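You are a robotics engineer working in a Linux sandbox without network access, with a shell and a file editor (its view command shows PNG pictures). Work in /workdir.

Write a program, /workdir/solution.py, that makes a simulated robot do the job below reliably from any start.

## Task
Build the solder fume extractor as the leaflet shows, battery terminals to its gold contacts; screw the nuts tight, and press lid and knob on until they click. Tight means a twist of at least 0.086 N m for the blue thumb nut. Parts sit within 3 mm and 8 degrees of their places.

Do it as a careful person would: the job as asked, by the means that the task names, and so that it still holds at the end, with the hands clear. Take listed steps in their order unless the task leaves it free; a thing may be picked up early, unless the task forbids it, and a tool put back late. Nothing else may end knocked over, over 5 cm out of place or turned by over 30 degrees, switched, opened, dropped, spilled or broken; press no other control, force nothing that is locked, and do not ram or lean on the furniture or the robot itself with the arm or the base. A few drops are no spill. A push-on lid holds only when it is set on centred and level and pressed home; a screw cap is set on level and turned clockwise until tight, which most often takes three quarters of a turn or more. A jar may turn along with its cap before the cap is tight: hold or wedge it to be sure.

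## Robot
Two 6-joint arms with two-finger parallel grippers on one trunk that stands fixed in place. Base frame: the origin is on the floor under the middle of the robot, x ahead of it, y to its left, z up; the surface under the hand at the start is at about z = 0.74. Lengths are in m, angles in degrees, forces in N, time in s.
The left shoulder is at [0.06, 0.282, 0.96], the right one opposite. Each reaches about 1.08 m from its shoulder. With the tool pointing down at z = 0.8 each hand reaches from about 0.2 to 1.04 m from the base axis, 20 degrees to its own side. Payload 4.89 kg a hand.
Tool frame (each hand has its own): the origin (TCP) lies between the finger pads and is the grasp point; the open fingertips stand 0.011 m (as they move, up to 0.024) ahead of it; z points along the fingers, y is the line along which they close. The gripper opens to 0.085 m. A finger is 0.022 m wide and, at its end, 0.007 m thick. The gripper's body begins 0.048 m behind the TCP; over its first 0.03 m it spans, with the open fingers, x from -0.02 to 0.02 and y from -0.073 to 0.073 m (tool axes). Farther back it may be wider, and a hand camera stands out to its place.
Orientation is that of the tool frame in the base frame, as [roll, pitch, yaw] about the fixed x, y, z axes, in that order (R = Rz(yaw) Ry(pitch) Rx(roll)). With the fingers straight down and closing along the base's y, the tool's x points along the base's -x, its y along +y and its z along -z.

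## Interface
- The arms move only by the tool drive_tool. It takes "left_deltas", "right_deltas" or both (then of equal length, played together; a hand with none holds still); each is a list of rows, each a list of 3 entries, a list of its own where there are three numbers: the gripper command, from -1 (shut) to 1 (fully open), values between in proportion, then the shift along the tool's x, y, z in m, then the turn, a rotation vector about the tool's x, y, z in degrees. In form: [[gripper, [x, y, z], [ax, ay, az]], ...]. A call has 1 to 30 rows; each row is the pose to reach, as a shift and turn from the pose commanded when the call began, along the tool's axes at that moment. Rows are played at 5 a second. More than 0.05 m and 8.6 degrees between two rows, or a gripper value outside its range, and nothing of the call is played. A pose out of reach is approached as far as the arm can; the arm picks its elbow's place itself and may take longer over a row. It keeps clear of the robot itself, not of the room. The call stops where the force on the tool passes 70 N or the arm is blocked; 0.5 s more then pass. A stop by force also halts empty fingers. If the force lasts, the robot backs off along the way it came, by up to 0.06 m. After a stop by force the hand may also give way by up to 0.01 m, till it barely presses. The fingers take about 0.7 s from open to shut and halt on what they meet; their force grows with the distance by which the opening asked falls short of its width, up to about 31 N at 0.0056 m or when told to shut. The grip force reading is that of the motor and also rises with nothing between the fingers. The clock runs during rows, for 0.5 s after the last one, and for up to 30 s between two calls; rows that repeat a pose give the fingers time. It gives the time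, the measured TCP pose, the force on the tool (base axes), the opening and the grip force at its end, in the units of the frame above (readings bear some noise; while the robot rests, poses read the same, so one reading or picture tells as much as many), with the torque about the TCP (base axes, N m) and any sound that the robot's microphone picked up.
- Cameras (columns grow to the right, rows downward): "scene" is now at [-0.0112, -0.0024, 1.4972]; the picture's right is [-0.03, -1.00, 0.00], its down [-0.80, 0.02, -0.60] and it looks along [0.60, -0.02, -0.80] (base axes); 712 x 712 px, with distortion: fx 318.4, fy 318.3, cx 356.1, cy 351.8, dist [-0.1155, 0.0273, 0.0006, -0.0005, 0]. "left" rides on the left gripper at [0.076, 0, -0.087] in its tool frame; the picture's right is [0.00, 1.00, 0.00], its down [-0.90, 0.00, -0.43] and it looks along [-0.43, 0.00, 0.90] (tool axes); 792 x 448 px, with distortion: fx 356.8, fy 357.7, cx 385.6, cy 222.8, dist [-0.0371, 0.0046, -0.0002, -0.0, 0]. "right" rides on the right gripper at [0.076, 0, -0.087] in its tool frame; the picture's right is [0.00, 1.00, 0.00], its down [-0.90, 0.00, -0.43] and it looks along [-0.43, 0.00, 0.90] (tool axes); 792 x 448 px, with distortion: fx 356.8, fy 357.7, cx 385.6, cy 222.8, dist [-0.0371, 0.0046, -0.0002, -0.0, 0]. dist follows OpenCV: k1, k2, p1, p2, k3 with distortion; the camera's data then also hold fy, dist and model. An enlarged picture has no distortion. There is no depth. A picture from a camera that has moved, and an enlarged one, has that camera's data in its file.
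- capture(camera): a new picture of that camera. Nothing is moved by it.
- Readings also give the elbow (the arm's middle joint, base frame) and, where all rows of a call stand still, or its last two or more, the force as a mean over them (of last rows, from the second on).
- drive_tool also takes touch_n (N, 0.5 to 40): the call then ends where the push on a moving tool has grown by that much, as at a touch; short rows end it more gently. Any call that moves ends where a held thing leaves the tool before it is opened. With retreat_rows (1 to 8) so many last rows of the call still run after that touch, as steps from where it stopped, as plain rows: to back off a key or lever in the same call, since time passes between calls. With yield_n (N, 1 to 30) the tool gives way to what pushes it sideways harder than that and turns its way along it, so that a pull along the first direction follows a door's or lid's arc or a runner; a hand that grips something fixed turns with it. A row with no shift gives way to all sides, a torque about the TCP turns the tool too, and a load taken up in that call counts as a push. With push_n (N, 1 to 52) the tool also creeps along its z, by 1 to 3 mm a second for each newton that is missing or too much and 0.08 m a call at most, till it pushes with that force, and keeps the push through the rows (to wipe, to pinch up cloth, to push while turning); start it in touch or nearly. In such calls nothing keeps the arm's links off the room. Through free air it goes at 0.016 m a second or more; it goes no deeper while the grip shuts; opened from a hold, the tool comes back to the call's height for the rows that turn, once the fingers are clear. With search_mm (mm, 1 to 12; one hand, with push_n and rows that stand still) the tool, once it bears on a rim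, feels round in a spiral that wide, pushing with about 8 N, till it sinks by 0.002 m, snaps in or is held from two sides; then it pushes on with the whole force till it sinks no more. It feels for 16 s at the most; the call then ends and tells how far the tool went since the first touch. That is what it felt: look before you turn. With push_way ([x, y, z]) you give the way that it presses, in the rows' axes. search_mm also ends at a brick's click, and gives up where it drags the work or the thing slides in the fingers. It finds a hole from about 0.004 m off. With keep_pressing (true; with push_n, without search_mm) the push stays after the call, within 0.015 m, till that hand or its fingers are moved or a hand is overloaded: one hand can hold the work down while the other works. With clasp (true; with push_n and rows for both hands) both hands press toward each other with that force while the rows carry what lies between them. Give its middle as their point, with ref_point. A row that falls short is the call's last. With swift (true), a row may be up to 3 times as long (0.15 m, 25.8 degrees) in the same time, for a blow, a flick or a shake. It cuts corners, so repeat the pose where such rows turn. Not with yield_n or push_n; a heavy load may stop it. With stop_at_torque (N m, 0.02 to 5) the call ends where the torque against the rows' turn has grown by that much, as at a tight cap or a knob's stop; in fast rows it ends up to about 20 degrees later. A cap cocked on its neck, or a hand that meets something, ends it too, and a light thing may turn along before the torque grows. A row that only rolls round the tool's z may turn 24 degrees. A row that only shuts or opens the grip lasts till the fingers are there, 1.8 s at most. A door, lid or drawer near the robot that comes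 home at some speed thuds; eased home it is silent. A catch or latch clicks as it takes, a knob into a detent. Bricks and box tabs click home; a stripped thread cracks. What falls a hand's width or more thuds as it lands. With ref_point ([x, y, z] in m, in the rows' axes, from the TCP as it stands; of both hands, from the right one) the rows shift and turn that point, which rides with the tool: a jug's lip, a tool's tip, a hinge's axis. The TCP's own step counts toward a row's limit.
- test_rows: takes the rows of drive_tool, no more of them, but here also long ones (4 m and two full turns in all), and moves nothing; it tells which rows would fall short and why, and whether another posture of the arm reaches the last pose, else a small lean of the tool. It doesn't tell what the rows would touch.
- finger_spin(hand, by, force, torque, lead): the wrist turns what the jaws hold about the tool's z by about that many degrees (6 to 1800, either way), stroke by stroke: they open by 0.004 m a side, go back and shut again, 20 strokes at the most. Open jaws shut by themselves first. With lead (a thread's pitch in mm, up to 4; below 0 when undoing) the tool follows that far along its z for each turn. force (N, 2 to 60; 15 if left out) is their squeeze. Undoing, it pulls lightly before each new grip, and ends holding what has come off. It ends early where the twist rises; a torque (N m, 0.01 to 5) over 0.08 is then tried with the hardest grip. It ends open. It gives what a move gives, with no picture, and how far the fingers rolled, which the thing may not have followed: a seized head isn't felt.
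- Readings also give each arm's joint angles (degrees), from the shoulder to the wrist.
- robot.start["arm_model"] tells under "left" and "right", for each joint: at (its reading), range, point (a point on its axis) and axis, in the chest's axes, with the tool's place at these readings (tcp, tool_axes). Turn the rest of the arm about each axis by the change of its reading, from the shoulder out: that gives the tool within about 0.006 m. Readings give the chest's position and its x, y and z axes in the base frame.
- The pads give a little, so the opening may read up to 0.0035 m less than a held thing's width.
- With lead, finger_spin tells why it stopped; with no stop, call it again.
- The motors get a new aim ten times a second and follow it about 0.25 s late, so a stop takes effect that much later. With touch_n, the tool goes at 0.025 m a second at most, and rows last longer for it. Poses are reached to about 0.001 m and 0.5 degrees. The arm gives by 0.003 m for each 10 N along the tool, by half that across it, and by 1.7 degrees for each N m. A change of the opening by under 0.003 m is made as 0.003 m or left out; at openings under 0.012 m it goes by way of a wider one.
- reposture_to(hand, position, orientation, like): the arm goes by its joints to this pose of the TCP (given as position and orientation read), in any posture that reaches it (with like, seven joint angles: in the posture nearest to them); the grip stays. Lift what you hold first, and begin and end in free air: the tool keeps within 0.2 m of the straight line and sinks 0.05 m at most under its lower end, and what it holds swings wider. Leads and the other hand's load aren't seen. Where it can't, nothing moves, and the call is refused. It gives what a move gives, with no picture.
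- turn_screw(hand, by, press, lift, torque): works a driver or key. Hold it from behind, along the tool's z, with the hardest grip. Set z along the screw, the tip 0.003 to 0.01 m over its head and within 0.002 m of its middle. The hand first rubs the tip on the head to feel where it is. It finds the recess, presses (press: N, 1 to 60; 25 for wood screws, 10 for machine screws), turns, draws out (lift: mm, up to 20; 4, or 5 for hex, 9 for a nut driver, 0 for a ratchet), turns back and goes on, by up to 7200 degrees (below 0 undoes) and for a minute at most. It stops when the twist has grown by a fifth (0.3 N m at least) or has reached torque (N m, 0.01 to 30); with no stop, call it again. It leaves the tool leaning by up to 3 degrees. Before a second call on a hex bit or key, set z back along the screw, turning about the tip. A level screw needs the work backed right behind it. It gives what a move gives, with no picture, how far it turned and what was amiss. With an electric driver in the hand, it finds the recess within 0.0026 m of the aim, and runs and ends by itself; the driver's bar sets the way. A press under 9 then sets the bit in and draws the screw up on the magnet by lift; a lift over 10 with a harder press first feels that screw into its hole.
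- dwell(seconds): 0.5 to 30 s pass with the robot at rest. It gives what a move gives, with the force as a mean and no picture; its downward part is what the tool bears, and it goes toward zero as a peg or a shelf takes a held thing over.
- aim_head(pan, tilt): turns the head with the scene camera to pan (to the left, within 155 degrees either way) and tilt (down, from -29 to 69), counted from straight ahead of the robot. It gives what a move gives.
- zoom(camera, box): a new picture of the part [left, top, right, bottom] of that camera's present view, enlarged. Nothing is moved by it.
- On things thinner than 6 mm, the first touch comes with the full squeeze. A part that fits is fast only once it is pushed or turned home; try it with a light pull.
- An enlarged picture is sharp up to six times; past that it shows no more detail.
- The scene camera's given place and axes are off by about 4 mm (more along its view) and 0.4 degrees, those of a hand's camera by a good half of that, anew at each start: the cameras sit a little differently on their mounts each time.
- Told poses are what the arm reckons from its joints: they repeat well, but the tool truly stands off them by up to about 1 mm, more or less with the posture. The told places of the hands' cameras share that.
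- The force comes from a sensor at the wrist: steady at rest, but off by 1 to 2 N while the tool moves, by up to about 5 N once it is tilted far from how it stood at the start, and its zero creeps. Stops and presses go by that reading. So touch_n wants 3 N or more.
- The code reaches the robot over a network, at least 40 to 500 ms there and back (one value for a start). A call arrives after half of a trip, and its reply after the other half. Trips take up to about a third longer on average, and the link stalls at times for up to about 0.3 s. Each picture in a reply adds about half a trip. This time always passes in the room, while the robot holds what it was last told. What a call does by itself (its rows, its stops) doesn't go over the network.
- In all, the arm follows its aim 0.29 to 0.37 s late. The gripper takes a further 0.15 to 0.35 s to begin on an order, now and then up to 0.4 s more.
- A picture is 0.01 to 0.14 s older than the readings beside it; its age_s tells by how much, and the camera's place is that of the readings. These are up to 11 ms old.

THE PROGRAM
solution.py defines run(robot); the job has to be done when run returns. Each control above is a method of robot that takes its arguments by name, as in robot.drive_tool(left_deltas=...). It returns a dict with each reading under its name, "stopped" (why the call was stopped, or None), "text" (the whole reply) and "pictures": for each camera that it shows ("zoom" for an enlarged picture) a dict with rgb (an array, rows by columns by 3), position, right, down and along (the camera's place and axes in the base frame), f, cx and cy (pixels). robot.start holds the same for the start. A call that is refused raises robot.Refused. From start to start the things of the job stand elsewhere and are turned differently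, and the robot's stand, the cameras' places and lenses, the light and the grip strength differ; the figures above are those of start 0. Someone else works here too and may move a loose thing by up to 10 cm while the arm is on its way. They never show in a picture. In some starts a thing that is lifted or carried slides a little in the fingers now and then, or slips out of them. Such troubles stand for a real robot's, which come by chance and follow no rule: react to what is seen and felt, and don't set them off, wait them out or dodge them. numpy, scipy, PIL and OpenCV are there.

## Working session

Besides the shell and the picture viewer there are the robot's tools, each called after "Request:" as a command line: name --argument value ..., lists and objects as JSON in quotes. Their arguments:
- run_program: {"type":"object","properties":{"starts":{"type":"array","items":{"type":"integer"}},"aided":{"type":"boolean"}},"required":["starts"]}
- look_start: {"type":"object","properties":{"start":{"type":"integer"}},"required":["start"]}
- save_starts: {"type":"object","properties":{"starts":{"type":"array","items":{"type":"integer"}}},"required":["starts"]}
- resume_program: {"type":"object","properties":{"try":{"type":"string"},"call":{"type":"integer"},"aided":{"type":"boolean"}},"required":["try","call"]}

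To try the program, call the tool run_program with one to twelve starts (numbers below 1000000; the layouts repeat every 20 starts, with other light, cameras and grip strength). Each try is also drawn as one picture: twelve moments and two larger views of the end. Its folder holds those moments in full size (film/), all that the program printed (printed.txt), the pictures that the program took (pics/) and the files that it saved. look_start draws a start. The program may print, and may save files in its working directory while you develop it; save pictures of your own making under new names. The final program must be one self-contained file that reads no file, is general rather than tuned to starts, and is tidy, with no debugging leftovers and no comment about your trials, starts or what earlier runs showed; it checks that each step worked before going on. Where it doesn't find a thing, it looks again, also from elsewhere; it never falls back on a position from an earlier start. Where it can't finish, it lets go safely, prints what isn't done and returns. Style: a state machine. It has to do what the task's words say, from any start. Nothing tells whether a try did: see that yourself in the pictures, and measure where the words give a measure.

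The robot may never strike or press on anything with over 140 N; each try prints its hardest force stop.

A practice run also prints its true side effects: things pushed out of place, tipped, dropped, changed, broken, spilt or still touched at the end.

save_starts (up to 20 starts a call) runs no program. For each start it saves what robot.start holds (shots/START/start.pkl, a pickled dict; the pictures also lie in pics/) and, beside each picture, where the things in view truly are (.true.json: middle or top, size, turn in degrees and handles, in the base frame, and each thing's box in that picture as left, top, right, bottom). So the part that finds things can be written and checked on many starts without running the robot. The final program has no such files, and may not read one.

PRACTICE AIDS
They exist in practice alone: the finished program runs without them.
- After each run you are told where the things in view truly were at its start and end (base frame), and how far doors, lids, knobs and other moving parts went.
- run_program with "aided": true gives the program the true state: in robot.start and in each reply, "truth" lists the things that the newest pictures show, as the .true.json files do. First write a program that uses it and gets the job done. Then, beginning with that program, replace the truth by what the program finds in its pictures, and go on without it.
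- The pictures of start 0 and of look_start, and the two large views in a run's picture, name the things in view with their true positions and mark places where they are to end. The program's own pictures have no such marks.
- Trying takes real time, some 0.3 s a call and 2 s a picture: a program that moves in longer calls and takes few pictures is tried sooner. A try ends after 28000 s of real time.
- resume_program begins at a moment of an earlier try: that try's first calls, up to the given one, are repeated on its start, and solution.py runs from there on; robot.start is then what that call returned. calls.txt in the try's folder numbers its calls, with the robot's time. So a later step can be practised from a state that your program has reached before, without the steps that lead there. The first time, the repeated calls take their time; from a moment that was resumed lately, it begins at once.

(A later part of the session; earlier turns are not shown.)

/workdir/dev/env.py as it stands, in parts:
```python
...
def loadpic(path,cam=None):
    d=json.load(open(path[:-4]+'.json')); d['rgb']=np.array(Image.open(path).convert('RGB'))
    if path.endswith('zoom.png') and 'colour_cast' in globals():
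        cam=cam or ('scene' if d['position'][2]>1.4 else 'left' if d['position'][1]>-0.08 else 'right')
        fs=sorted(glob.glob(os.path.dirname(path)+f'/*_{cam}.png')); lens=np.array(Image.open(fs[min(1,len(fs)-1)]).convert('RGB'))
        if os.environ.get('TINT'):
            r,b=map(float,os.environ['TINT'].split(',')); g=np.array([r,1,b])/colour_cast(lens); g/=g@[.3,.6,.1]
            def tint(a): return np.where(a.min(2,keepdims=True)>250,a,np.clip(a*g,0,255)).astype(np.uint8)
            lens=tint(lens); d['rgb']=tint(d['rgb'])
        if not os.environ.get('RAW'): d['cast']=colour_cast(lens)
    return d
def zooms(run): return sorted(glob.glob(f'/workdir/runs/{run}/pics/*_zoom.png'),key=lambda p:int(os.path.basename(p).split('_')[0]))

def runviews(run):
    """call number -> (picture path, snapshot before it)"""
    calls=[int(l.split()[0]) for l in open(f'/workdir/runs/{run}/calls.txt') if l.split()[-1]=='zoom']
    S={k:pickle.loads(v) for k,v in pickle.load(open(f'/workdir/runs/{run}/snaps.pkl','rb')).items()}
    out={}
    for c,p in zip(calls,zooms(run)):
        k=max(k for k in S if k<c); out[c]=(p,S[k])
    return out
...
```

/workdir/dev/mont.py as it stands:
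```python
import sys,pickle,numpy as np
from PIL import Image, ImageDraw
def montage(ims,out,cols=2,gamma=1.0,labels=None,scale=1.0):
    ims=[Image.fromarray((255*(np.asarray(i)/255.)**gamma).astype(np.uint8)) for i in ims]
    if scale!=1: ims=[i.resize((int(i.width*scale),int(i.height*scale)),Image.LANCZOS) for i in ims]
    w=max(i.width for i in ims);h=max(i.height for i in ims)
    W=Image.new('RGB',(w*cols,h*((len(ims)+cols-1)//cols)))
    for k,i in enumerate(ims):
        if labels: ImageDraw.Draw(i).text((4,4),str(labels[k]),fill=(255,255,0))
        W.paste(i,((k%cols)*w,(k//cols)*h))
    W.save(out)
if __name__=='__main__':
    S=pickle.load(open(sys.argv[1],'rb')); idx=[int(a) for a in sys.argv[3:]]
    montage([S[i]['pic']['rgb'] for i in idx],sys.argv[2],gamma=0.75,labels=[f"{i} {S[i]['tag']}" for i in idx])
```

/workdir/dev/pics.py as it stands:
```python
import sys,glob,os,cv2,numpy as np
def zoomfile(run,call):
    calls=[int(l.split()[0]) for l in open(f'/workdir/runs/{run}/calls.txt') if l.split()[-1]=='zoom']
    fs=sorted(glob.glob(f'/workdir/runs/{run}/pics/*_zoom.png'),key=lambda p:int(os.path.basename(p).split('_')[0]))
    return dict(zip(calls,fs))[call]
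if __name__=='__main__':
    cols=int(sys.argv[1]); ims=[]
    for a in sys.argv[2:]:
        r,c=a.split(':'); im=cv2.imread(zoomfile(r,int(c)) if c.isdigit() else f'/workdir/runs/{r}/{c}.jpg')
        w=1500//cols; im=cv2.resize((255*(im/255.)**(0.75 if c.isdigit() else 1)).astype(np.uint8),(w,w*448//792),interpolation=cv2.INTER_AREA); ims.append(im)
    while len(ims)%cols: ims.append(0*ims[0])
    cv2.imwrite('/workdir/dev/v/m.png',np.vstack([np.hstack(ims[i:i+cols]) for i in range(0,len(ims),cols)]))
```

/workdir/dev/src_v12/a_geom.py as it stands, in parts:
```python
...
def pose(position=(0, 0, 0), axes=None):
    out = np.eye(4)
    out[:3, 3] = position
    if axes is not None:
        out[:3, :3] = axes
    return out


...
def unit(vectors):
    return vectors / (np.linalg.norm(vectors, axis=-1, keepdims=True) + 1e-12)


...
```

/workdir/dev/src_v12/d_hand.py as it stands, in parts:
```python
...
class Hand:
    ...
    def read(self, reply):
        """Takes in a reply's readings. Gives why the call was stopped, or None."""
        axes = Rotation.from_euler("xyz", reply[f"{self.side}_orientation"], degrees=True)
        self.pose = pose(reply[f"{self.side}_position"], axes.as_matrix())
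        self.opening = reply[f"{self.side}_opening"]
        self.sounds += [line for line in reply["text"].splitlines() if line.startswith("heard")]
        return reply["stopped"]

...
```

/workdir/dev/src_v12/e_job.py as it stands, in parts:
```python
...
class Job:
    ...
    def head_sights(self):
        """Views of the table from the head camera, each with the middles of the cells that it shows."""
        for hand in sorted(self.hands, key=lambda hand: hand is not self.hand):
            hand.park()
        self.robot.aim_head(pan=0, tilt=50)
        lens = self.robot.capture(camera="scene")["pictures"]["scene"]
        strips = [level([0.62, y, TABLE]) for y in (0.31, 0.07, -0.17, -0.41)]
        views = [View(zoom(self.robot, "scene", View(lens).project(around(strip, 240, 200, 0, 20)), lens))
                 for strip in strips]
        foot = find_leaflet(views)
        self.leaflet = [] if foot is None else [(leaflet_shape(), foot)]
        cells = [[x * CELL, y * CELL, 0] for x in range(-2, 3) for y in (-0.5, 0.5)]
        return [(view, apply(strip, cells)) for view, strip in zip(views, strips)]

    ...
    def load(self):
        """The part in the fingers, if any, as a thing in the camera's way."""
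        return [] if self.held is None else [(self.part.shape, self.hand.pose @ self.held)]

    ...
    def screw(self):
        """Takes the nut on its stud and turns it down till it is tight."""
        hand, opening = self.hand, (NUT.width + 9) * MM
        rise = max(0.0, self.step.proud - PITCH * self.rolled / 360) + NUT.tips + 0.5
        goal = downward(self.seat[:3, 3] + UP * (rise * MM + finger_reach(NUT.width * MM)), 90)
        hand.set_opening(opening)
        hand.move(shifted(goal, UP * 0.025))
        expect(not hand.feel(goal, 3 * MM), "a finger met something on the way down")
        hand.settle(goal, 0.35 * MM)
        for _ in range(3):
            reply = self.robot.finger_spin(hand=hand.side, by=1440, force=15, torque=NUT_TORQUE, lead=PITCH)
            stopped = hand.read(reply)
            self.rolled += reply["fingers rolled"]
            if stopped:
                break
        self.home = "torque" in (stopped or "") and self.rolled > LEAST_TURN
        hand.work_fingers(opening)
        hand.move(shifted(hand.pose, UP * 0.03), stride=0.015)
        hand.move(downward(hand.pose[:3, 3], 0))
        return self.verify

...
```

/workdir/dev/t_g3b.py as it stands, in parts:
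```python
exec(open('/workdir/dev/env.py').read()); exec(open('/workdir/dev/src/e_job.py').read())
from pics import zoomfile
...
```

Request:
run_program --starts '[185,167,187,188,189,190,191,192,193,194,195,196]' --aided false

```text
start 185: the program ran to its end; ended at 1348 s after 429 calls; force stops 0; side effects: none; picture: runs/028_start185/film.png
truly, at the start (base frame, m): extractor base middle [0.555, -0.053, 0.787], turned -22.0 degrees; carbon filter middle [0.657, -0.2, 0.752], turned -90.0 degrees; dust filter middle [0.657, -0.282, 0.751], turned -90.0 degrees; fan duct middle [0.547, 0.239, 0.76], turned -90.0 degrees; extractor fan middle [0.547, 0.145, 0.756], turned -90.0 degrees; finger guard middle [0.651, 0.239, 0.75], turned -90.0 degrees; nine volt battery middle [0.551, -0.19, 0.752], turned -90.0 degrees; battery lid middle [0.588, -0.26, 0.754], turned -112.0 degrees; speed knob middle [0.551, -0.316, 0.752], turned -90.0 degrees; blue thumb nut middle [0.622, 0.173, 0.754], turned -90.0 degrees; blue thumb nut middle [0.672, 0.173, 0.754], turned -90.0 degrees; blue thumb nut middle [0.622, 0.123, 0.754], turned -90.0 degrees; blue thumb nut middle [0.672, 0.123, 0.754], turned -90.0 degrees; filter parts tray middle [0.599, -0.252, 0.746], turned -90.0 degrees; fan parts tray middle [0.599, 0.192, 0.746], turned -90.0 degrees; fume extractor leaflet middle [0.863, -0.064, 0.873], turned -86.0 degrees
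truly, at the end (base frame, m): extractor base middle [0.551, -0.052, 0.787], turned -21.0 degrees; carbon filter middle [0.513, -0.037, 0.77], turned -110.0 degrees; fan duct middle [0.512, -0.038, 0.778], turned -111.0 degrees; extractor fan middle [0.512, -0.037, 0.806], turned -111.0 degrees; finger guard middle [0.512, -0.038, 0.825], turned -111.0 degrees; nine volt battery middle [0.579, -0.063, 0.77], turned -21.0 degrees; battery lid middle [0.579, -0.063, 0.773], turned 159.0 degrees; speed knob middle [0.617, -0.077, 0.774], turned -111.0 degrees; blue thumb nut middle [0.48, -0.051, 0.832], turned -138.0 degrees; blue thumb nut middle [0.498, -0.005, 0.832], turned -149.0 degrees; blue thumb nut middle [0.544, -0.023, 0.832], turned -140.0 degrees; blue thumb nut middle [0.526, -0.069, 0.832], turned -127.0 degrees; orange workshop t-shirt middle [0.609, -0.539, 0.776], its own corners (two of the hem, then the upper outer ends) [[0.613, -0.458, 0.742], [0.632, -0.534, 0.741], [0.511, -0.555, 0.741], [0.682, -0.478, 0.743]], the middle of its top edge [0.557, -0.629, 0.742], 17% lying open; yellow plug middle [0.427, 0.635, 0.746], turned -90.0 degrees; filter parts tray middle [0.599, -0.252, 0.746], turned -90.0 degrees; fan parts tray middle [0.599, 0.192, 0.746], turned -90.0 degrees
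The fume extractor is built.

start 167: the program ran to its end; ended at 1339 s after 441 calls; force stops 0; side effects: none; picture: runs/028_start167/film.png
truly, at the start (base frame, m): extractor base middle [0.62, -0.151, 0.787], turned 26.0 degrees; carbon filter middle [0.707, -0.344, 0.752], turned -98.0 degrees; dust filter middle [0.695, -0.425, 0.751], turned -98.0 degrees; fan duct middle [0.599, 0.136, 0.76], turned -89.0 degrees; extractor fan middle [0.601, 0.042, 0.756], turned -89.0 degrees; finger guard middle [0.703, 0.138, 0.75], turned -89.0 degrees; nine volt battery middle [0.641, -0.317, 0.752], turned -8.0 degrees; battery lid middle [0.594, -0.382, 0.754], turned -98.0 degrees; speed knob middle [0.585, -0.444, 0.752], turned -98.0 degrees; blue thumb nut middle [0.675, 0.072, 0.754], turned -89.0 degrees; blue thumb nut middle [0.725, 0.073, 0.754], turned -89.0 degrees; blue thumb nut middle [0.676, 0.022, 0.754], turned -89.0 degrees; blue thumb nut middle [0.726, 0.023, 0.754], turned -89.0 degrees; filter parts tray middle [0.642, -0.387, 0.746], turned -98.0 degrees; fan parts tray middle [0.652, 0.09, 0.746], turned -89.0 degrees; fume extractor leaflet middle [0.895, -0.166, 0.873], turned -96.0 degrees
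truly, at the end (base frame, m): extractor base middle [0.619, -0.152, 0.787], turned 26.0 degrees; fan duct middle [0.582, -0.171, 0.778], turned -64.0 degrees; extractor fan middle [0.581, -0.17, 0.806], turned -64.0 degrees; finger guard middle [0.582, -0.17, 0.825], turned -64.0 degrees; battery lid middle [0.646, -0.138, 0.773], turned -153.0 degrees; speed knob middle [0.682, -0.121, 0.774], turned -75.0 degrees; blue thumb nut middle [0.57, -0.204, 0.832], turned -88.0 degrees; blue thumb nut middle [0.548, -0.159, 0.832], turned -94.0 degrees; blue thumb nut middle [0.592, -0.137, 0.832], turned -88.0 degrees; blue thumb nut middle [0.614, -0.182, 0.832], turned -89.0 degrees; yellow plug middle [0.477, 0.535, 0.746], turned -90.0 degrees; filter parts tray middle [0.642, -0.387, 0.746], turned -98.0 degrees; orange workshop t-shirt middle [0.659, -0.639, 0.776], its own corners (two of the hem, then the upper outer ends) [[0.663, -0.558, 0.742], [0.682, -0.634, 0.741], [0.561, -0.655, 0.741], [0.732, -0.578, 0.743]], the middle of its top edge [0.607, -0.729, 0.742], 17% lying open
carbon filter: a close look doesn't show it
The fume extractor is built.

start 187: the program ran to its end; ended at 1304 s after 398 calls; force stops 0; side effects: none; picture: runs/028_start187/film.png
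truly, at the start (base frame, m): extractor base middle [0.62, -0.151, 0.787], turned 26.0 degrees; carbon filter middle [0.707, -0.344, 0.752], turned -98.0 degrees; dust filter middle [0.695, -0.425, 0.751], turned -98.0 degrees; fan duct middle [0.599, 0.136, 0.76], turned -89.0 degrees; extractor fan middle [0.601, 0.042, 0.756], turned -89.0 degrees; finger guard middle [0.703, 0.139, 0.75], turned -89.0 degrees; nine volt battery middle [0.642, -0.317, 0.752], turned -8.0 degrees; battery lid middle [0.595, -0.382, 0.754], turned -98.0 degrees; speed knob middle [0.586, -0.443, 0.752], turned -98.0 degrees; blue thumb nut middle [0.675, 0.072, 0.754], turned -89.0 degrees; blue thumb nut middle [0.725, 0.073, 0.754], turned -89.0 degrees; blue thumb nut middle [0.676, 0.022, 0.754], turned -89.0 degrees; blue thumb nut middle [0.726, 0.023, 0.754], turned -89.0 degrees; filter parts tray middle [0.642, -0.387, 0.746], turned -98.0 degrees; fan parts tray middle [0.652, 0.09, 0.746], turned -89.0 degrees
truly, at the end (base frame, m): extractor base middle [0.619, -0.151, 0.787], turned 26.0 degrees; carbon filter middle [0.581, -0.169, 0.77], turned -74.0 degrees; fan duct middle [0.581, -0.17, 0.778], turned -65.0 degrees; extractor fan middle [0.582, -0.17, 0.806], turned -65.0 degrees; finger guard middle [0.582, -0.17, 0.825], turned -65.0 degrees; nine volt battery middle [0.645, -0.138, 0.77], turned 26.0 degrees; battery lid middle [0.646, -0.138, 0.773], turned -154.0 degrees; speed knob middle [0.682, -0.121, 0.774], turned -74.0 degrees; blue thumb nut middle [0.569, -0.203, 0.832], turned -93.0 degrees; blue thumb nut middle [0.548, -0.158, 0.832], turned -100.0 degrees; blue thumb nut middle [0.593, -0.136, 0.832], turned -137.0 degrees; blue thumb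 nut middle [0.614, -0.181, 0.832], turned -94.0 degrees; yellow plug middle [0.476, 0.535, 0.746], turned -90.0 degrees; filter parts tray middle [0.642, -0.387, 0.746], turned -98.0 degrees; orange workshop t-shirt middle [0.659, -0.638, 0.776], its own corners (two of the hem, then the upper outer ends) [[0.664, -0.558, 0.742], [0.682, -0.634, 0.741], [0.561, -0.655, 0.741], [0.732, -0.578, 0.743]], the middle of its top edge [0.607, -0.729, 0.742], 17% lying open
The fume extractor is built.

start 188: the program ran to its end; ended at 1320 s after 383 calls; force stops 0; side effects: none; picture: runs/028_start188/film.png
truly, at the start (base frame, m): extractor base middle [0.638, -0.022, 0.787], turned -87.0 degrees; carbon filter middle [0.661, -0.217, 0.752], turned -89.0 degrees; dust filter middle [0.662, -0.299, 0.751], turned -89.0 degrees; fan duct middle [0.547, 0.239, 0.76], turned -90.0 degrees; extractor fan middle [0.547, 0.145, 0.756], turned -90.0 degrees; finger guard middle [0.651, 0.239, 0.75], turned -90.0 degrees; nine volt battery middle [0.554, -0.208, 0.752], turned -89.0 degrees; battery lid middle [0.555, -0.272, 0.754], turned -89.0 degrees; speed knob middle [0.556, -0.334, 0.752], turned -89.0 degrees; blue thumb nut middle [0.622, 0.173, 0.754], turned -90.0 degrees; blue thumb nut middle [0.672, 0.173, 0.754], turned -90.0 degrees; blue thumb nut middle [0.622, 0.123, 0.754], turned -90.0 degrees; blue thumb nut middle [0.672, 0.123, 0.754], turned -90.0 degrees; fan parts tray middle [0.599, 0.192, 0.746], turned -90.0 degrees; filter parts tray middle [0.603, -0.27, 0.746], turned -89.0 degrees; fume extractor leaflet middle [0.843, -0.088, 0.873], turned -94.0 degrees
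truly, at the end (base frame, m): extractor base middle [0.637, -0.02, 0.787], turned -87.0 degrees; fan duct middle [0.634, 0.022, 0.778], turned -87.0 degrees; extractor fan middle [0.634, 0.022, 0.806], turned -87.0 degrees; finger guard middle [0.634, 0.022, 0.825], turned -87.0 degrees; battery lid middle [0.639, -0.05, 0.773], turned -87.0 degrees; speed knob middle [0.641, -0.09, 0.774], turned -171.0 degrees; blue thumb nut middle [0.608, 0.045, 0.832], turned -115.0 degrees; blue thumb nut middle [0.658, 0.048, 0.832], turned -122.0 degrees; blue thumb nut middle [0.661, -0.002, 0.832], turned -116.0 degrees; blue thumb nut middle [0.611, -0.005, 0.832], turned -123.0 degrees; orange workshop t-shirt middle [0.609, -0.539, 0.776], its own corners (two of the hem, then the upper outer ends) [[0.613, -0.458, 0.742], [0.632, -0.534, 0.741], [0.511, -0.555, 0.741], [0.682, -0.478, 0.743]], the middle of its top edge [0.557, -0.629, 0.742], 17% lying open; yellow plug middle [0.427, 0.635, 0.746], turned -90.0 degrees; filter parts tray middle [0.603, -0.27, 0.746], turned -89.0 degrees; fan parts tray middle [0.599, 0.193, 0.746], turned -90.0 degrees
dust filter: the fingers didn't close on it
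The fume extractor is built.

start 189: the program ran to its end; ended at 1305 s after 403 calls; force stops 0; side effects: none; picture: runs/028_start189/film.png
truly, at the start (base frame, m): extractor base middle [0.66, -0.02, 0.787], turned -99.0 degrees; carbon filter middle [0.707, -0.2, 0.752], turned -90.0 degrees; dust filter middle [0.707, -0.282, 0.751], turned -90.0 degrees; fan duct middle [0.597, 0.239, 0.76], turned -90.0 degrees; extractor fan middle [0.597, 0.145, 0.756], turned -90.0 degrees; finger guard middle [0.701, 0.239, 0.75], turned -90.0 degrees; nine volt battery middle [0.615, -0.178, 0.752], turned 95.0 degrees; battery lid middle [0.601, -0.254, 0.754], turned -90.0 degrees; speed knob middle [0.601, -0.316, 0.752], turned -90.0 degrees; blue thumb nut middle [0.672, 0.173, 0.754], turned -90.0 degrees; blue thumb nut middle [0.722, 0.173, 0.754], turned -90.0 degrees; blue thumb nut middle [0.672, 0.123, 0.754], turned -90.0 degrees; blue thumb nut middle [0.722, 0.123, 0.754], turned -90.0 degrees; filter parts tray middle [0.649, -0.252, 0.746], turned -90.0 degrees; fume extractor leaflet middle [0.883, -0.038, 0.873], turned -88.0 degrees; fan parts tray middle [0.649, 0.192, 0.746], turned -90.0 degrees
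truly, at the end (base frame, m): extractor base middle [0.662, -0.019, 0.787], turned -98.0 degrees; carbon filter middle [0.668, 0.022, 0.77], turned -98.0 degrees; fan duct middle [0.668, 0.022, 0.778], turned -98.0 degrees; extractor fan middle [0.668, 0.022, 0.806], turned -98.0 degrees; finger guard middle [0.669, 0.022, 0.825], turned -98.0 degrees; nine volt battery middle [0.658, -0.049, 0.77], turned -98.0 degrees; battery lid middle [0.658, -0.049, 0.773], turned -98.0 degrees; speed knob middle [0.652, -0.089, 0.774], turned -7.0 degrees; blue thumb nut middle [0.647, 0.05, 0.832], turned -126.0 degrees; blue thumb nut middle [0.696, 0.043, 0.832], turned -131.0 degrees; blue thumb nut middle [0.689, -0.006, 0.832], turned -134.0 degrees; blue thumb nut middle [0.64, 0.001, 0.832], turned -131.0 degrees; orange workshop t-shirt middle [0.659, -0.539, 0.776], its own corners (two of the hem, then the upper outer ends) [[0.663, -0.458, 0.742], [0.682, -0.534, 0.741], [0.561, -0.555, 0.741], [0.732, -0.478, 0.743]], the middle of its top edge [0.607, -0.629, 0.742], 17% lying open; yellow plug middle [0.477, 0.635, 0.746], turned -90.0 degrees; filter parts tray middle [0.649, -0.252, 0.746], turned -90.0 degrees; fan parts tray middle [0.649, 0.192, 0.746], turned -90.0 degrees
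The fume extractor is built.

start 190: the program ran to its end; ended at 1282 s after 404 calls; force stops 0; side effects: none; picture: runs/028_start190/film.png
truly, at the start (base frame, m): extractor base middle [0.648, -0.034, 0.787], turned -165.0 degrees; carbon filter middle [0.712, -0.214, 0.752], turned -94.0 degrees; dust filter middle [0.706, -0.296, 0.751], turned -94.0 degrees; fan duct middle [0.597, 0.239, 0.76], turned -90.0 degrees; extractor fan middle [0.597, 0.145, 0.756], turned -90.0 degrees; finger guard middle [0.701, 0.239, 0.75], turned -90.0 degrees; nine volt battery middle [0.607, -0.196, 0.752], turned -94.0 degrees; battery lid middle [0.602, -0.26, 0.754], turned -94.0 degrees; speed knob middle [0.597, -0.322, 0.752], turned -94.0 degrees; blue thumb nut middle [0.672, 0.173, 0.754], turned -90.0 degrees; blue thumb nut middle [0.722, 0.173, 0.754], turned -90.0 degrees; blue thumb nut middle [0.672, 0.123, 0.754], turned -90.0 degrees; blue thumb nut middle [0.722, 0.123, 0.754], turned -90.0 degrees; filter parts tray middle [0.65, -0.262, 0.746], turned -94.0 degrees; fan parts tray middle [0.649, 0.192, 0.746], turned -90.0 degrees; fume extractor leaflet middle [0.889, 0.039, 0.873], turned -89.0 degrees
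truly, at the end (base frame, m): extractor base middle [0.648, -0.033, 0.787], turned -165.0 degrees; carbon filter middle [0.688, -0.022, 0.77], turned -79.0 degrees; fan duct middle [0.688, -0.021, 0.778], turned 15.0 degrees; extractor fan middle [0.688, -0.022, 0.806], turned -75.0 degrees; finger guard middle [0.688, -0.022, 0.825], turned -75.0 degrees; nine volt battery middle [0.618, -0.041, 0.77], turned -165.0 degrees; battery lid middle [0.619, -0.041, 0.773], turned -165.0 degrees; speed knob middle [0.58, -0.051, 0.774], turned -80.0 degrees; blue thumb nut middle [0.671, -0.053, 0.832], turned -107.0 degrees; blue thumb nut middle [0.657, -0.004, 0.832], turned -108.0 degrees; blue thumb nut middle [0.706, 0.009, 0.832], turned -105.0 degrees; blue thumb nut middle [0.719, -0.039, 0.832], turned -112.0 degrees; orange workshop t-shirt middle [0.659, -0.539, 0.776], its own corners (two of the hem, then the upper outer ends) [[0.663, -0.458, 0.742], [0.682, -0.534, 0.741], [0.561, -0.555, 0.741], [0.732, -0.478, 0.743]], the middle of its top edge [0.607, -0.629, 0.742], 17% lying open; yellow plug middle [0.477, 0.635, 0.746], turned -90.0 degrees; filter parts tray middle [0.65, -0.262, 0.746], turned -94.0 degrees; fan parts tray middle [0.649, 0.191, 0.746], turned -90.0 degrees
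fan: a close look doesn't show it
The fume extractor is built.

start 191: the program ran to its end; ended at 1232 s after 371 calls; force stops 0; side effects: none; picture: runs/028_start191/film.png
truly, at the start (base frame, m): extractor base middle [0.663, -0.059, 0.787], turned -175.0 degrees; carbon filter middle [0.707, -0.25, 0.752], turned -90.0 degrees; dust filter middle [0.707, -0.332, 0.751], turned -90.0 degrees; fan duct middle [0.597, 0.189, 0.76], turned -90.0 degrees; extractor fan middle [0.597, 0.095, 0.756], turned -90.0 degrees; finger guard middle [0.701, 0.189, 0.75], turned -90.0 degrees; nine volt battery middle [0.642, -0.252, 0.752], turned -98.0 degrees; battery lid middle [0.601, -0.304, 0.754], turned -90.0 degrees; speed knob middle [0.601, -0.366, 0.752], turned -90.0 degrees; blue thumb nut middle [0.672, 0.123, 0.754], turned -90.0 degrees; blue thumb nut middle [0.722, 0.123, 0.754], turned -90.0 degrees; blue thumb nut middle [0.672, 0.073, 0.754], turned -90.0 degrees; blue thumb nut middle [0.722, 0.073, 0.754], turned -90.0 degrees; fan parts tray middle [0.649, 0.142, 0.746], turned -90.0 degrees; filter parts tray middle [0.649, -0.302, 0.746], turned -90.0 degrees; fume extractor leaflet middle [0.903, 0.012, 0.873], turned -87.0 degrees
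truly, at the end (base frame, m): extractor base middle [0.663, -0.059, 0.787], turned -175.0 degrees; carbon filter middle [0.706, -0.055, 0.77], turned -85.0 degrees; fan duct middle [0.705, -0.055, 0.778], turned -86.0 degrees; extractor fan middle [0.705, -0.055, 0.806], turned -86.0 degrees; finger guard middle [0.705, -0.055, 0.825], turned -86.0 degrees; battery lid middle [0.634, -0.061, 0.773], turned 5.0 degrees; speed knob middle [0.594, -0.065, 0.774], turned -85.0 degrees; blue thumb nut middle [0.728, -0.028, 0.832], turned -118.0 degrees; blue thumb nut middle [0.732, -0.078, 0.832], turned -123.0 degrees; blue thumb nut middle [0.682, -0.082, 0.832], turned -117.0 degrees; blue thumb nut middle [0.678, -0.032, 0.832], turned -117.0 degrees; yellow plug middle [0.476, 0.585, 0.746], turned -90.0 degrees; orange workshop t-shirt middle [0.659, -0.588, 0.776], its own corners (two of the hem, then the upper outer ends) [[0.664, -0.508, 0.742], [0.682, -0.584, 0.741], [0.561, -0.605, 0.741], [0.732, -0.528, 0.743]], the middle of its top edge [0.607, -0.679, 0.742], 17% lying open; filter parts tray middle [0.649, -0.302, 0.746], turned -90.0 degrees
The fume extractor is built.

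start 192: the program ran to its end; ended at 1262 s after 428 calls; force stops 0; side effects: none; picture: runs/028_start192/film.png
truly, at the start (base frame, m): extractor base middle [0.641, -0.014, 0.787], turned 89.0 degrees; carbon filter middle [0.715, -0.224, 0.752], turned -91.0 degrees; dust filter middle [0.713, -0.306, 0.751], turned -91.0 degrees; fan duct middle [0.597, 0.239, 0.76], turned -90.0 degrees; extractor fan middle [0.597, 0.145, 0.756], turned -90.0 degrees; finger guard middle [0.701, 0.239, 0.75], turned -90.0 degrees; nine volt battery middle [0.609, -0.212, 0.752], turned -91.0 degrees; battery lid middle [0.608, -0.276, 0.754], turned -91.0 degrees; speed knob middle [0.606, -0.338, 0.752], turned -91.0 degrees; blue thumb nut middle [0.672, 0.173, 0.754], turned -90.0 degrees; blue thumb nut middle [0.722, 0.173, 0.754], turned -90.0 degrees; blue thumb nut middle [0.672, 0.123, 0.754], turned -90.0 degrees; blue thumb nut middle [0.722, 0.123, 0.754], turned -90.0 degrees; filter parts tray middle [0.656, -0.275, 0.746], turned -91.0 degrees; fan parts tray middle [0.649, 0.192, 0.746], turned -90.0 degrees
truly, at the end (base frame, m): extractor base middle [0.641, -0.013, 0.787], turned 88.0 degrees; carbon filter middle [0.639, -0.056, 0.77], turned -92.0 degrees; dust filter middle [0.639, -0.055, 0.782], turned -93.0 degrees; fan duct middle [0.64, -0.055, 0.778], turned -92.0 degrees; extractor fan middle [0.64, -0.056, 0.806], turned -92.0 degrees; finger guard middle [0.639, -0.056, 0.825], turned -92.0 degrees; nine volt battery middle [0.641, 0.017, 0.77], turned 88.0 degrees; battery lid middle [0.641, 0.017, 0.773], turned -92.0 degrees; speed knob middle [0.642, 0.057, 0.774], turned -8.0 degrees; blue thumb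 nut middle [0.615, -0.029, 0.832], turned -124.0 degrees; blue thumb nut middle [0.665, -0.031, 0.832], turned -123.0 degrees; blue thumb nut middle [0.664, -0.081, 0.832], turned -172.0 degrees; blue thumb nut middle [0.614, -0.079, 0.832], turned -121.0 degrees; orange workshop t-shirt middle [0.659, -0.539, 0.776], its own corners (two of the hem, then the upper outer ends) [[0.663, -0.458, 0.742], [0.682, -0.534, 0.741], [0.561, -0.555, 0.741], [0.732, -0.478, 0.743]], the middle of its top edge [0.607, -0.629, 0.742], 17% lying open; yellow plug middle [0.477, 0.635, 0.746], turned -90.0 degrees; filter parts tray middle [0.656, -0.275, 0.746], turned -91.0 degrees
The fume extractor is built.

start 193: the program ran to its end; ended at 1225 s after 370 calls; force stops 0; side effects: none; picture: runs/028_start193/film.png
truly, at the start (base frame, m): extractor base middle [0.644, -0.124, 0.787], turned 9.0 degrees; carbon filter middle [0.707, -0.25, 0.752], turned -90.0 degrees; dust filter middle [0.707, -0.332, 0.751], turned -90.0 degrees; fan duct middle [0.612, 0.197, 0.76], turned -92.0 degrees; extractor fan middle [0.609, 0.103, 0.756], turned -92.0 degrees; finger guard middle [0.716, 0.194, 0.75], turned -92.0 degrees; nine volt battery middle [0.609, -0.233, 0.752], turned -143.0 degrees; battery lid middle [0.601, -0.304, 0.754], turned -90.0 degrees; speed knob middle [0.601, -0.366, 0.752], turned -90.0 degrees; blue thumb nut middle [0.685, 0.129, 0.754], turned -92.0 degrees; blue thumb nut middle [0.735, 0.127, 0.754], turned -92.0 degrees; blue thumb nut middle [0.684, 0.079, 0.754], turned -92.0 degrees; blue thumb nut middle [0.734, 0.077, 0.754], turned -92.0 degrees; filter parts tray middle [0.649, -0.302, 0.746], turned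 -90.0 degrees; fan parts tray middle [0.662, 0.148, 0.746], turned -92.0 degrees; fume extractor leaflet middle [0.925, -0.038, 0.873], turned -89.0 degrees
truly, at the end (base frame, m): extractor base middle [0.642, -0.125, 0.787], turned 9.0 degrees; fan duct middle [0.601, -0.132, 0.778], turned -81.0 degrees; extractor fan middle [0.601, -0.131, 0.806], turned -81.0 degrees; finger guard middle [0.6, -0.131, 0.825], turned -81.0 degrees; battery lid middle [0.672, -0.12, 0.773], turned -171.0 degrees; speed knob middle [0.711, -0.114, 0.774], turned -81.0 degrees; blue thumb nut middle [0.622, -0.103, 0.832], turned -116.0 degrees; blue thumb nut middle [0.629, -0.152, 0.832], turned -118.0 degrees; blue thumb nut middle [0.58, -0.16, 0.832], turned -117.0 degrees; blue thumb nut middle [0.572, -0.11, 0.832], turned -121.0 degrees; yellow plug middle [0.477, 0.585, 0.746], turned -90.0 degrees; orange workshop t-shirt middle [0.659, -0.589, 0.776], its own corners (two of the hem, then the upper outer ends) [[0.663, -0.508, 0.742], [0.682, -0.584, 0.741], [0.561, -0.605, 0.741], [0.732, -0.528, 0.743]], the middle of its top edge [0.607, -0.679, 0.742], 17% lying open; filter parts tray middle [0.649, -0.302, 0.746], turned -90.0 degrees
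The fume extractor is built.

start 194: the program ran to its end; ended at 1206 s after 398 calls; force stops 0; side effects: none; picture: runs/028_start194/film.png
truly, at the start (base frame, m): extractor base middle [0.619, -0.04, 0.787], turned -17.0 degrees; carbon filter middle [0.657, -0.2, 0.752], turned -90.0 degrees; dust filter middle [0.657, -0.282, 0.751], turned -90.0 degrees; fan duct middle [0.547, 0.239, 0.76], turned -90.0 degrees; extractor fan middle [0.547, 0.145, 0.756], turned -90.0 degrees; finger guard middle [0.651, 0.239, 0.75], turned -90.0 degrees; nine volt battery middle [0.551, -0.19, 0.752], turned -90.0 degrees; battery lid middle [0.551, -0.254, 0.754], turned -90.0 degrees; speed knob middle [0.551, -0.316, 0.752], turned -90.0 degrees; blue thumb nut middle [0.622, 0.173, 0.754], turned -90.0 degrees; blue thumb nut middle [0.672, 0.173, 0.754], turned -90.0 degrees; blue thumb nut middle [0.622, 0.123, 0.754], turned -90.0 degrees; blue thumb nut middle [0.672, 0.123, 0.754], turned -90.0 degrees; fan parts tray middle [0.599, 0.192, 0.746], turned -90.0 degrees; filter parts tray middle [0.599, -0.252, 0.746], turned -90.0 degrees; orange workshop t-shirt middle [0.609, -0.539, 0.776], its own corners (two of the hem, then the upper outer ends) [[0.613, -0.458, 0.742], [0.632, -0.534, 0.741], [0.511, -0.555, 0.741], [0.682, -0.478, 0.743]], the middle of its top edge [0.557, -0.629, 0.742], 17% lying open
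truly, at the end (base frame, m): extractor base middle [0.617, -0.04, 0.787], turned -17.0 degrees; fan duct middle [0.577, -0.028, 0.778], turned -107.0 degrees; extractor fan middle [0.577, -0.028, 0.806], turned -107.0 degrees; finger guard middle [0.577, -0.028, 0.825], turned -107.0 degrees; battery lid middle [0.646, -0.049, 0.773], turned 163.0 degrees; speed knob middle [0.684, -0.061, 0.774], turned -107.0 degrees; blue thumb nut middle [0.608, -0.011, 0.832], turned -134.0 degrees; blue thumb nut middle [0.593, -0.059, 0.832], turned -143.0 degrees; blue thumb nut middle [0.546, -0.044, 0.832], turned -128.0 degrees; blue thumb nut middle [0.56, 0.004, 0.832], turned -156.0 degrees; orange workshop t-shirt middle [0.609, -0.539, 0.776], its own corners (two of the hem, then the upper outer ends) [[0.613, -0.458, 0.742], [0.632, -0.534, 0.741], [0.511, -0.555, 0.741], [0.682, -0.478, 0.743]], the middle of its top edge [0.557, -0.629, 0.742], 17% lying open; yellow plug middle [0.427, 0.635, 0.746], turned -90.0 degrees; filter parts tray middle [0.599, -0.252, 0.746], turned -90.0 degrees; fan parts tray middle [0.599, 0.193, 0.746], turned -90.0 degrees
dust filter: a close look doesn't show it
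The fume extractor is built.

start 195: the program ran to its end; ended at 1251 s after 405 calls; force stops 0; side effects: none; picture: runs/028_start195/film.png
truly, at the start (base frame, m): extractor base middle [0.581, -0.019, 0.787], turned -144.0 degrees; carbon filter middle [0.654, -0.218, 0.752], turned -84.0 degrees; dust filter middle [0.662, -0.3, 0.751], turned -84.0 degrees; fan duct middle [0.547, 0.239, 0.76], turned -90.0 degrees; extractor fan middle [0.547, 0.145, 0.756], turned -90.0 degrees; finger guard middle [0.651, 0.239, 0.75], turned -90.0 degrees; nine volt battery middle [0.588, -0.208, 0.752], turned 48.0 degrees; battery lid middle [0.554, -0.282, 0.754], turned -84.0 degrees; speed knob middle [0.56, -0.344, 0.752], turned -84.0 degrees; blue thumb nut middle [0.622, 0.173, 0.754], turned -90.0 degrees; blue thumb nut middle [0.672, 0.173, 0.754], turned -90.0 degrees; blue thumb nut middle [0.622, 0.123, 0.754], turned -90.0 degrees; blue thumb nut middle [0.672, 0.123, 0.754], turned -90.0 degrees; filter parts tray middle [0.602, -0.276, 0.746], turned -84.0 degrees; fan parts tray middle [0.599, 0.192, 0.746], turned -90.0 degrees; fume extractor leaflet middle [0.853, -0.005, 0.873], turned -91.0 degrees
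truly, at the end (base frame, m): extractor base middle [0.581, -0.018, 0.787], turned -144.0 degrees; carbon filter middle [0.614, 0.007, 0.77], turned -47.0 degrees; dust filter middle [0.615, 0.006, 0.782], turned -48.0 degrees; fan duct middle [0.614, 0.006, 0.778], turned -54.0 degrees; extractor fan middle [0.614, 0.006, 0.806], turned -54.0 degrees; finger guard middle [0.615, 0.007, 0.825], turned -54.0 degrees; nine volt battery middle [0.556, -0.036, 0.77], turned -143.0 degrees; battery lid middle [0.556, -0.036, 0.773], turned 37.0 degrees; speed knob middle [0.524, -0.06, 0.774], turned -45.0 degrees; blue thumb nut middle [0.62, 0.041, 0.832], turned -70.0 degrees; blue thumb nut middle [0.579, 0.012, 0.832], turned -89.0 degrees; blue thumb nut middle [0.609, -0.028, 0.832], turned -85.0 degrees; blue thumb nut middle [0.649, 0.001, 0.832], turned -88.0 degrees; orange workshop t-shirt middle [0.609, -0.539, 0.776], its own corners (two of the hem, then the upper outer ends) [[0.613, -0.458, 0.742], [0.632, -0.534, 0.741], [0.511, -0.555, 0.741], [0.682, -0.478, 0.743]], the middle of its top edge [0.557, -0.629, 0.742], 17% lying open; yellow plug middle [0.427, 0.635, 0.746], turned -90.0 degrees; filter parts tray middle [0.602, -0.276, 0.746], turned -84.0 degrees
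battery lid: a close look doesn't show it
The fume extractor is built.

start 196: the program ran to its end; ended at 1200 s after 400 calls; force stops 0; side effects: none; picture: runs/028_start196/film.png
truly, at the start (base frame, m): extractor base middle [0.586, -0.026, 0.787], turned -157.0 degrees; carbon filter middle [0.663, -0.21, 0.752], turned -95.0 degrees; dust filter middle [0.656, -0.292, 0.751], turned -95.0 degrees; fan duct middle [0.545, 0.234, 0.76], turned -85.0 degrees; extractor fan middle [0.554, 0.14, 0.756], turned -85.0 degrees; finger guard middle [0.649, 0.243, 0.75], turned -85.0 degrees; nine volt battery middle [0.558, -0.191, 0.752], turned -95.0 degrees; battery lid middle [0.553, -0.254, 0.754], turned -95.0 degrees; speed knob middle [0.547, -0.316, 0.752], turned -95.0 degrees; blue thumb nut middle [0.626, 0.175, 0.754], turned -85.0 degrees; blue thumb nut middle [0.676, 0.18, 0.754], turned -85.0 degrees; blue thumb nut middle [0.631, 0.125, 0.754], turned -85.0 degrees; blue thumb nut middle [0.68, 0.13, 0.754], turned -85.0 degrees; fan parts tray middle [0.601, 0.192, 0.746], turned -85.0 degrees; filter parts tray middle [0.601, -0.257, 0.746], turned -95.0 degrees; fume extractor leaflet middle [0.833, -0.06, 0.873], turned -90.0 degrees
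truly, at the end (base frame, m): extractor base middle [0.584, -0.025, 0.787], turned -156.0 degrees; fan duct middle [0.623, -0.007, 0.778], turned -66.0 degrees; extractor fan middle [0.622, -0.007, 0.806], turned -66.0 degrees; finger guard middle [0.623, -0.008, 0.825], turned -66.0 degrees; battery lid middle [0.557, -0.037, 0.773], turned -156.0 degrees; speed knob middle [0.52, -0.053, 0.774], turned -71.0 degrees; blue thumb nut middle [0.635, 0.025, 0.832], turned -89.0 degrees; blue thumb nut middle [0.655, -0.02, 0.832], turned -95.0 degrees; blue thumb nut middle [0.61, -0.041, 0.832], turned -94.0 degrees; blue thumb nut middle [0.589, 0.005, 0.832], turned -105.0 degrees; orange workshop t-shirt middle [0.609, -0.539, 0.776], its own corners (two of the hem, then the upper outer ends) [[0.613, -0.458, 0.742], [0.632, -0.534, 0.741], [0.511, -0.555, 0.741], [0.682, -0.478, 0.743]], the middle of its top edge [0.557, -0.629, 0.742], 17% lying open; yellow plug middle [0.427, 0.635, 0.746], turned -90.0 degrees; filter parts tray middle [0.601, -0.257, 0.746], turned -95.0 degrees; fan parts tray middle [0.601, 0.192, 0.746], turned -85.0 degrees
fan: a close look doesn't show it
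The fume extractor is built.
```

```bash
cd /workdir/dev; export OMP_NUM_THREADS=1; cat > t_chk.py <<'E'
exec(open('/workdir/dev/env.py').read())
MOUNT=pose([0.076,0,-0.087],np.column_stack([[0,1,0],unit(np.array([-.9,0,-.43])),unit(np.array([-.43,0,.9]))]))
tiles=[]
for s in [185,167,*range(187,197)]:
    run=f'{sys.argv[1]}_start{s}'
    L=[l.split() for l in open(f'/workdir/runs/{run}/calls.txt')]; calls=[int(l[0]) for l in L if l[-1]=='zoom']; Z=dict(zip(calls,zooms(run)))
    J={c:json.load(open(Z[c][:-4]+'.json')) for c in calls}
    pairs=[c for c in calls if c+1 in Z and c-1 not in Z and J[c]['position'][2]<1.3]
    ver=[c+1 for c in pairs if J[c]['f']<J[c+1]['f']]; al=[c for c in pairs if c+1 not in ver]
    spins=[int(l[0]) for l in L if l[-1]=='finger_spin']
    bat=[c for c in ver if c>spins[-1]][1]
    heads=[int(l[0]) for l in L if l[-1]=='aim_head'][1:]
    marks=[c+1 for c in pairs if c+1 in ver]
    per=[sum(a<c<b for c in al) for a,b in zip([0]+marks,marks)]
    print(s,'spins',len(spins),'verifies',len(ver),'aligns',per,'resurveys',[[c for c in calls if c<h][-2:] for h in heads])
    for c in (ver[0],ver[2],bat):
        im=cv2.imread(Z[c]); im=(255*(im/255.)**.7).astype(np.uint8); im=cv2.resize(im[:,110:682],(250,196),interpolation=cv2.INTER_AREA)
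        cv2.putText(im,f'{s}',(4,16),0,.55,(0,255,255),2); tiles.append(im)
cv2.imwrite('v/m.png',np.vstack([np.hstack(tiles[i:i+6]) for i in range(0,36,6)]))
E
python3 t_chk.py 028
```

```text
185 spins 13 verifies 18 aligns [1, 1, 1, 1, 1, 1, 0, 0, 1, 0, 1, 0, 1, 0, 1, 1, 1, 0] resurveys []
167 spins 12 verifies 17 aligns [1, 1, 1, 1, 1, 1, 0, 1, 0, 1, 0, 1, 0, 1, 3, 1, 0] resurveys [[24, 26]]
187 spins 12 verifies 16 aligns [1, 1, 1, 1, 1, 1, 0, 1, 0, 1, 0, 1, 0, 1, 1, 1] resurveys []
188 spins 12 verifies 16 aligns [1, 1, 1, 1, 1, 1, 0, 1, 0, 1, 0, 1, 0, 1, 1, 1] resurveys []
189 spins 12 verifies 17 aligns [1, 1, 1, 1, 1, 1, 0, 1, 0, 1, 0, 1, 0, 1, 1, 1, 0] resurveys []
190 spins 12 verifies 16 aligns [1, 1, 1, 1, 1, 1, 0, 1, 0, 1, 0, 1, 0, 1, 1, 1] resurveys [[109, 111]]
191 spins 12 verifies 16 aligns [1, 1, 1, 1, 1, 1, 0, 1, 0, 1, 0, 1, 0, 1, 1, 1] resurveys []
192 spins 12 verifies 17 aligns [1, 1, 1, 1, 1, 1, 0, 1, 0, 1, 0, 1, 0, 1, 1, 1, 0] resurveys []
193 spins 12 verifies 16 aligns [1, 1, 1, 1, 1, 1, 0, 1, 0, 1, 0, 1, 0, 1, 1, 1] resurveys []
194 spins 12 verifies 16 aligns [1, 1, 1, 1, 1, 1, 0, 1, 0, 1, 0, 1, 0, 1, 1, 1] resurveys [[52, 54]]
195 spins 12 verifies 16 aligns [1, 1, 2, 1, 1, 1, 0, 1, 0, 1, 0, 1, 0, 1, 1, 1] resurveys [[338, 340]]
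196 spins 12 verifies 16 aligns [1, 1, 1, 1, 1, 1, 0, 1, 0, 1, 0, 1, 0, 1, 1, 1] resurveys [[106, 108]]
```

View /workdir/dev/v/m.png

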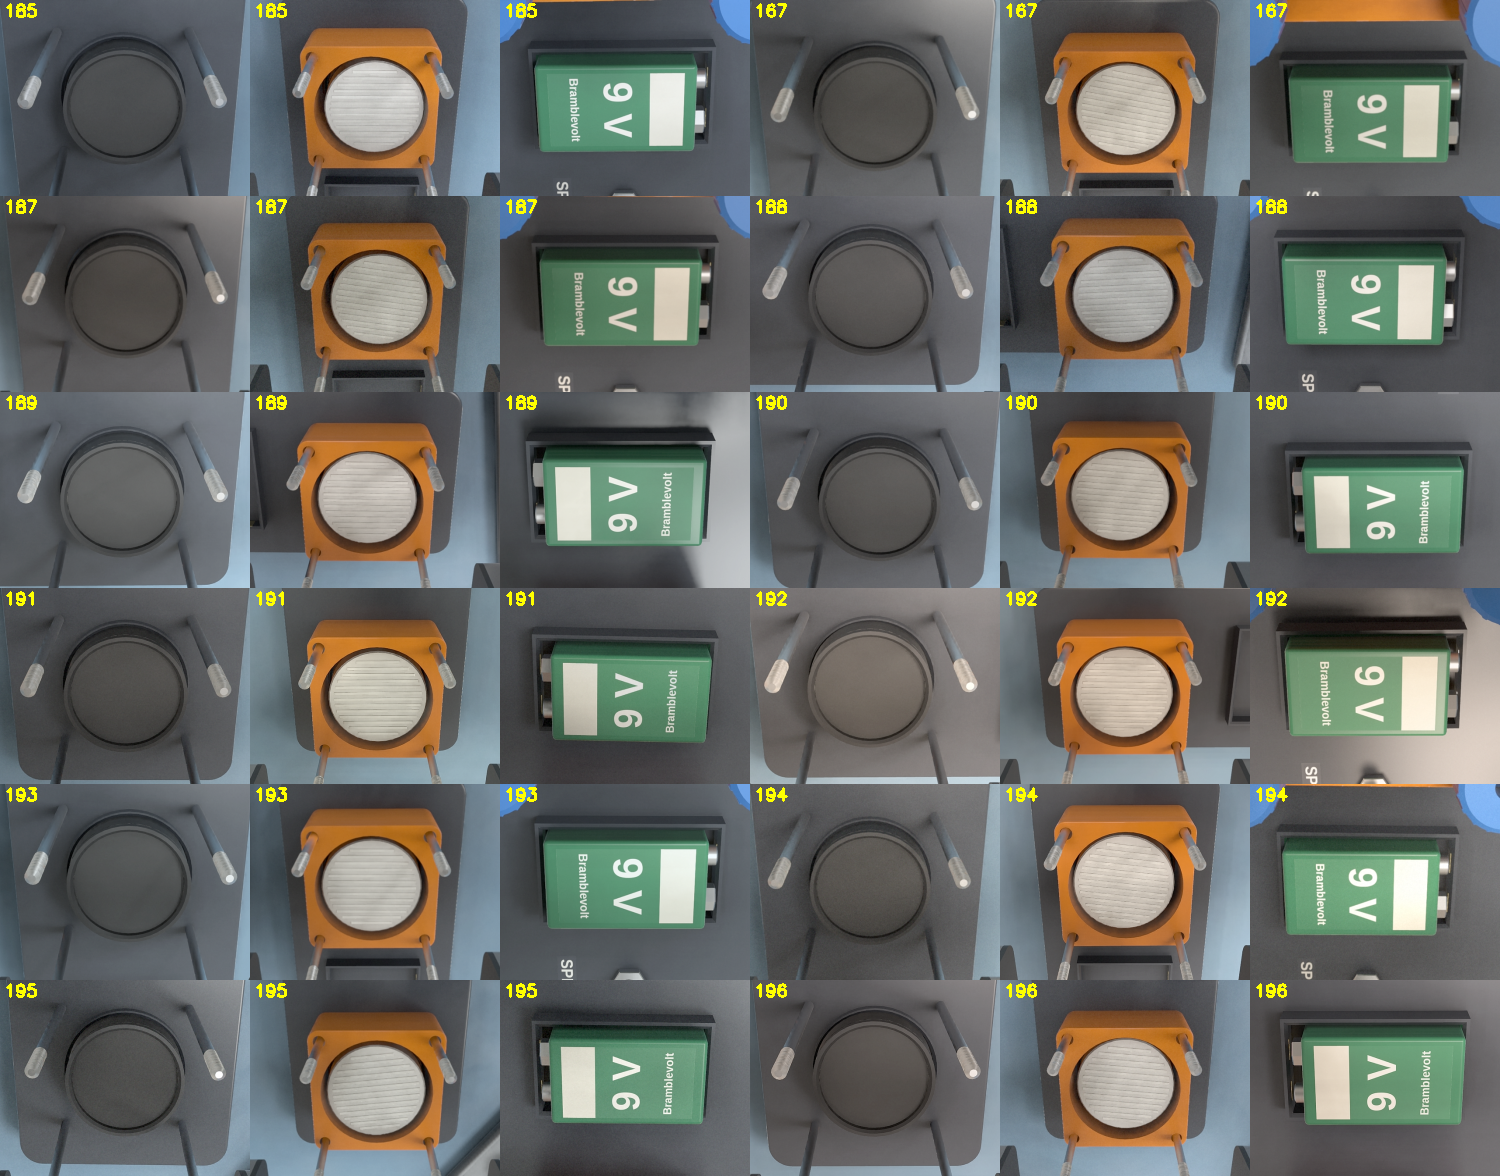

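```bash
cd /workdir/dev; for s in 188; do sed -n 44,66p ../runs/028_start$s/calls.txt | awk '{printf "%s:%s ", $1,substr($4,1,5)} END {print ""}'; done; for s in 185 167 189 192; do echo $s; tail -75 ../runs/028_start$s/calls.txt | awk '$4=="zoom"{printf "%s ", $1} END {print ""}'; done; echo; grep -B14 -A22 -m1 finger_spin ../runs/028_start185/calls.txt | awk '{printf "%s:%s:%s ", $1,$2,substr($4,1,5)} END {print ""}'; python3 pics.py 4 028_start167:24 028_start167:26 028_start190:109 028_start190:111 028_start194:52 028_start194:54 028_start195:338 028_start195:340 028_start196:106 028_start196:108
```

```text
44:zoom 45:zoom 46:drive 47:zoom 48:drive 49:zoom 50:drive 51:drive 52:drive 53:drive 54:drive 55:drive 56:zoom 57:drive 58:zoom 59:drive 60:drive 61:drive 62:drive 63:drive 64:zoom 65:drive 66:drive 
185
364 365 367 369 375 378 379 390 391 393 395 401 404 405 415 418 419 427 428 
167
368 369 378 379 381 382 400 401 403 405 411 414 415 428 431 432 439 440 
189
335 336 338 340 348 351 352 364 365 367 369 376 379 380 389 392 393 401 402 
192
357 358 360 362 370 373 374 389 390 392 394 400 403 404 414 417 418 426 427 

185:335.9:drive 186:337.0:drive 187:338.1:drive 188:339.2:drive 189:340.4:drive 190:342.9:drive 191:344.0:drive 192:345.6:drive 193:347.6:drive 194:349.3:drive 195:349.6:zoom 196:350.1:zoom 197:354.3:drive 198:357.1:drive 199:422.7:finge 200:483.0:finge 201:485.7:finge 202:487.6:drive 203:489.4:drive 204:495.3:drive 205:495.6:zoom 206:496.1:zoom 207:499.9:drive 208:502.6:drive 209:503.7:drive 210:504.9:drive 211:506.0:drive 212:507.1:drive 213:508.2:drive 214:527.6:finge 215:529.1:drive 216:530.8:drive 217:536.3:drive 218:536.6:zoom 219:537.1:zoom 220:540.6:drive 221:540.9:zoom 
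```

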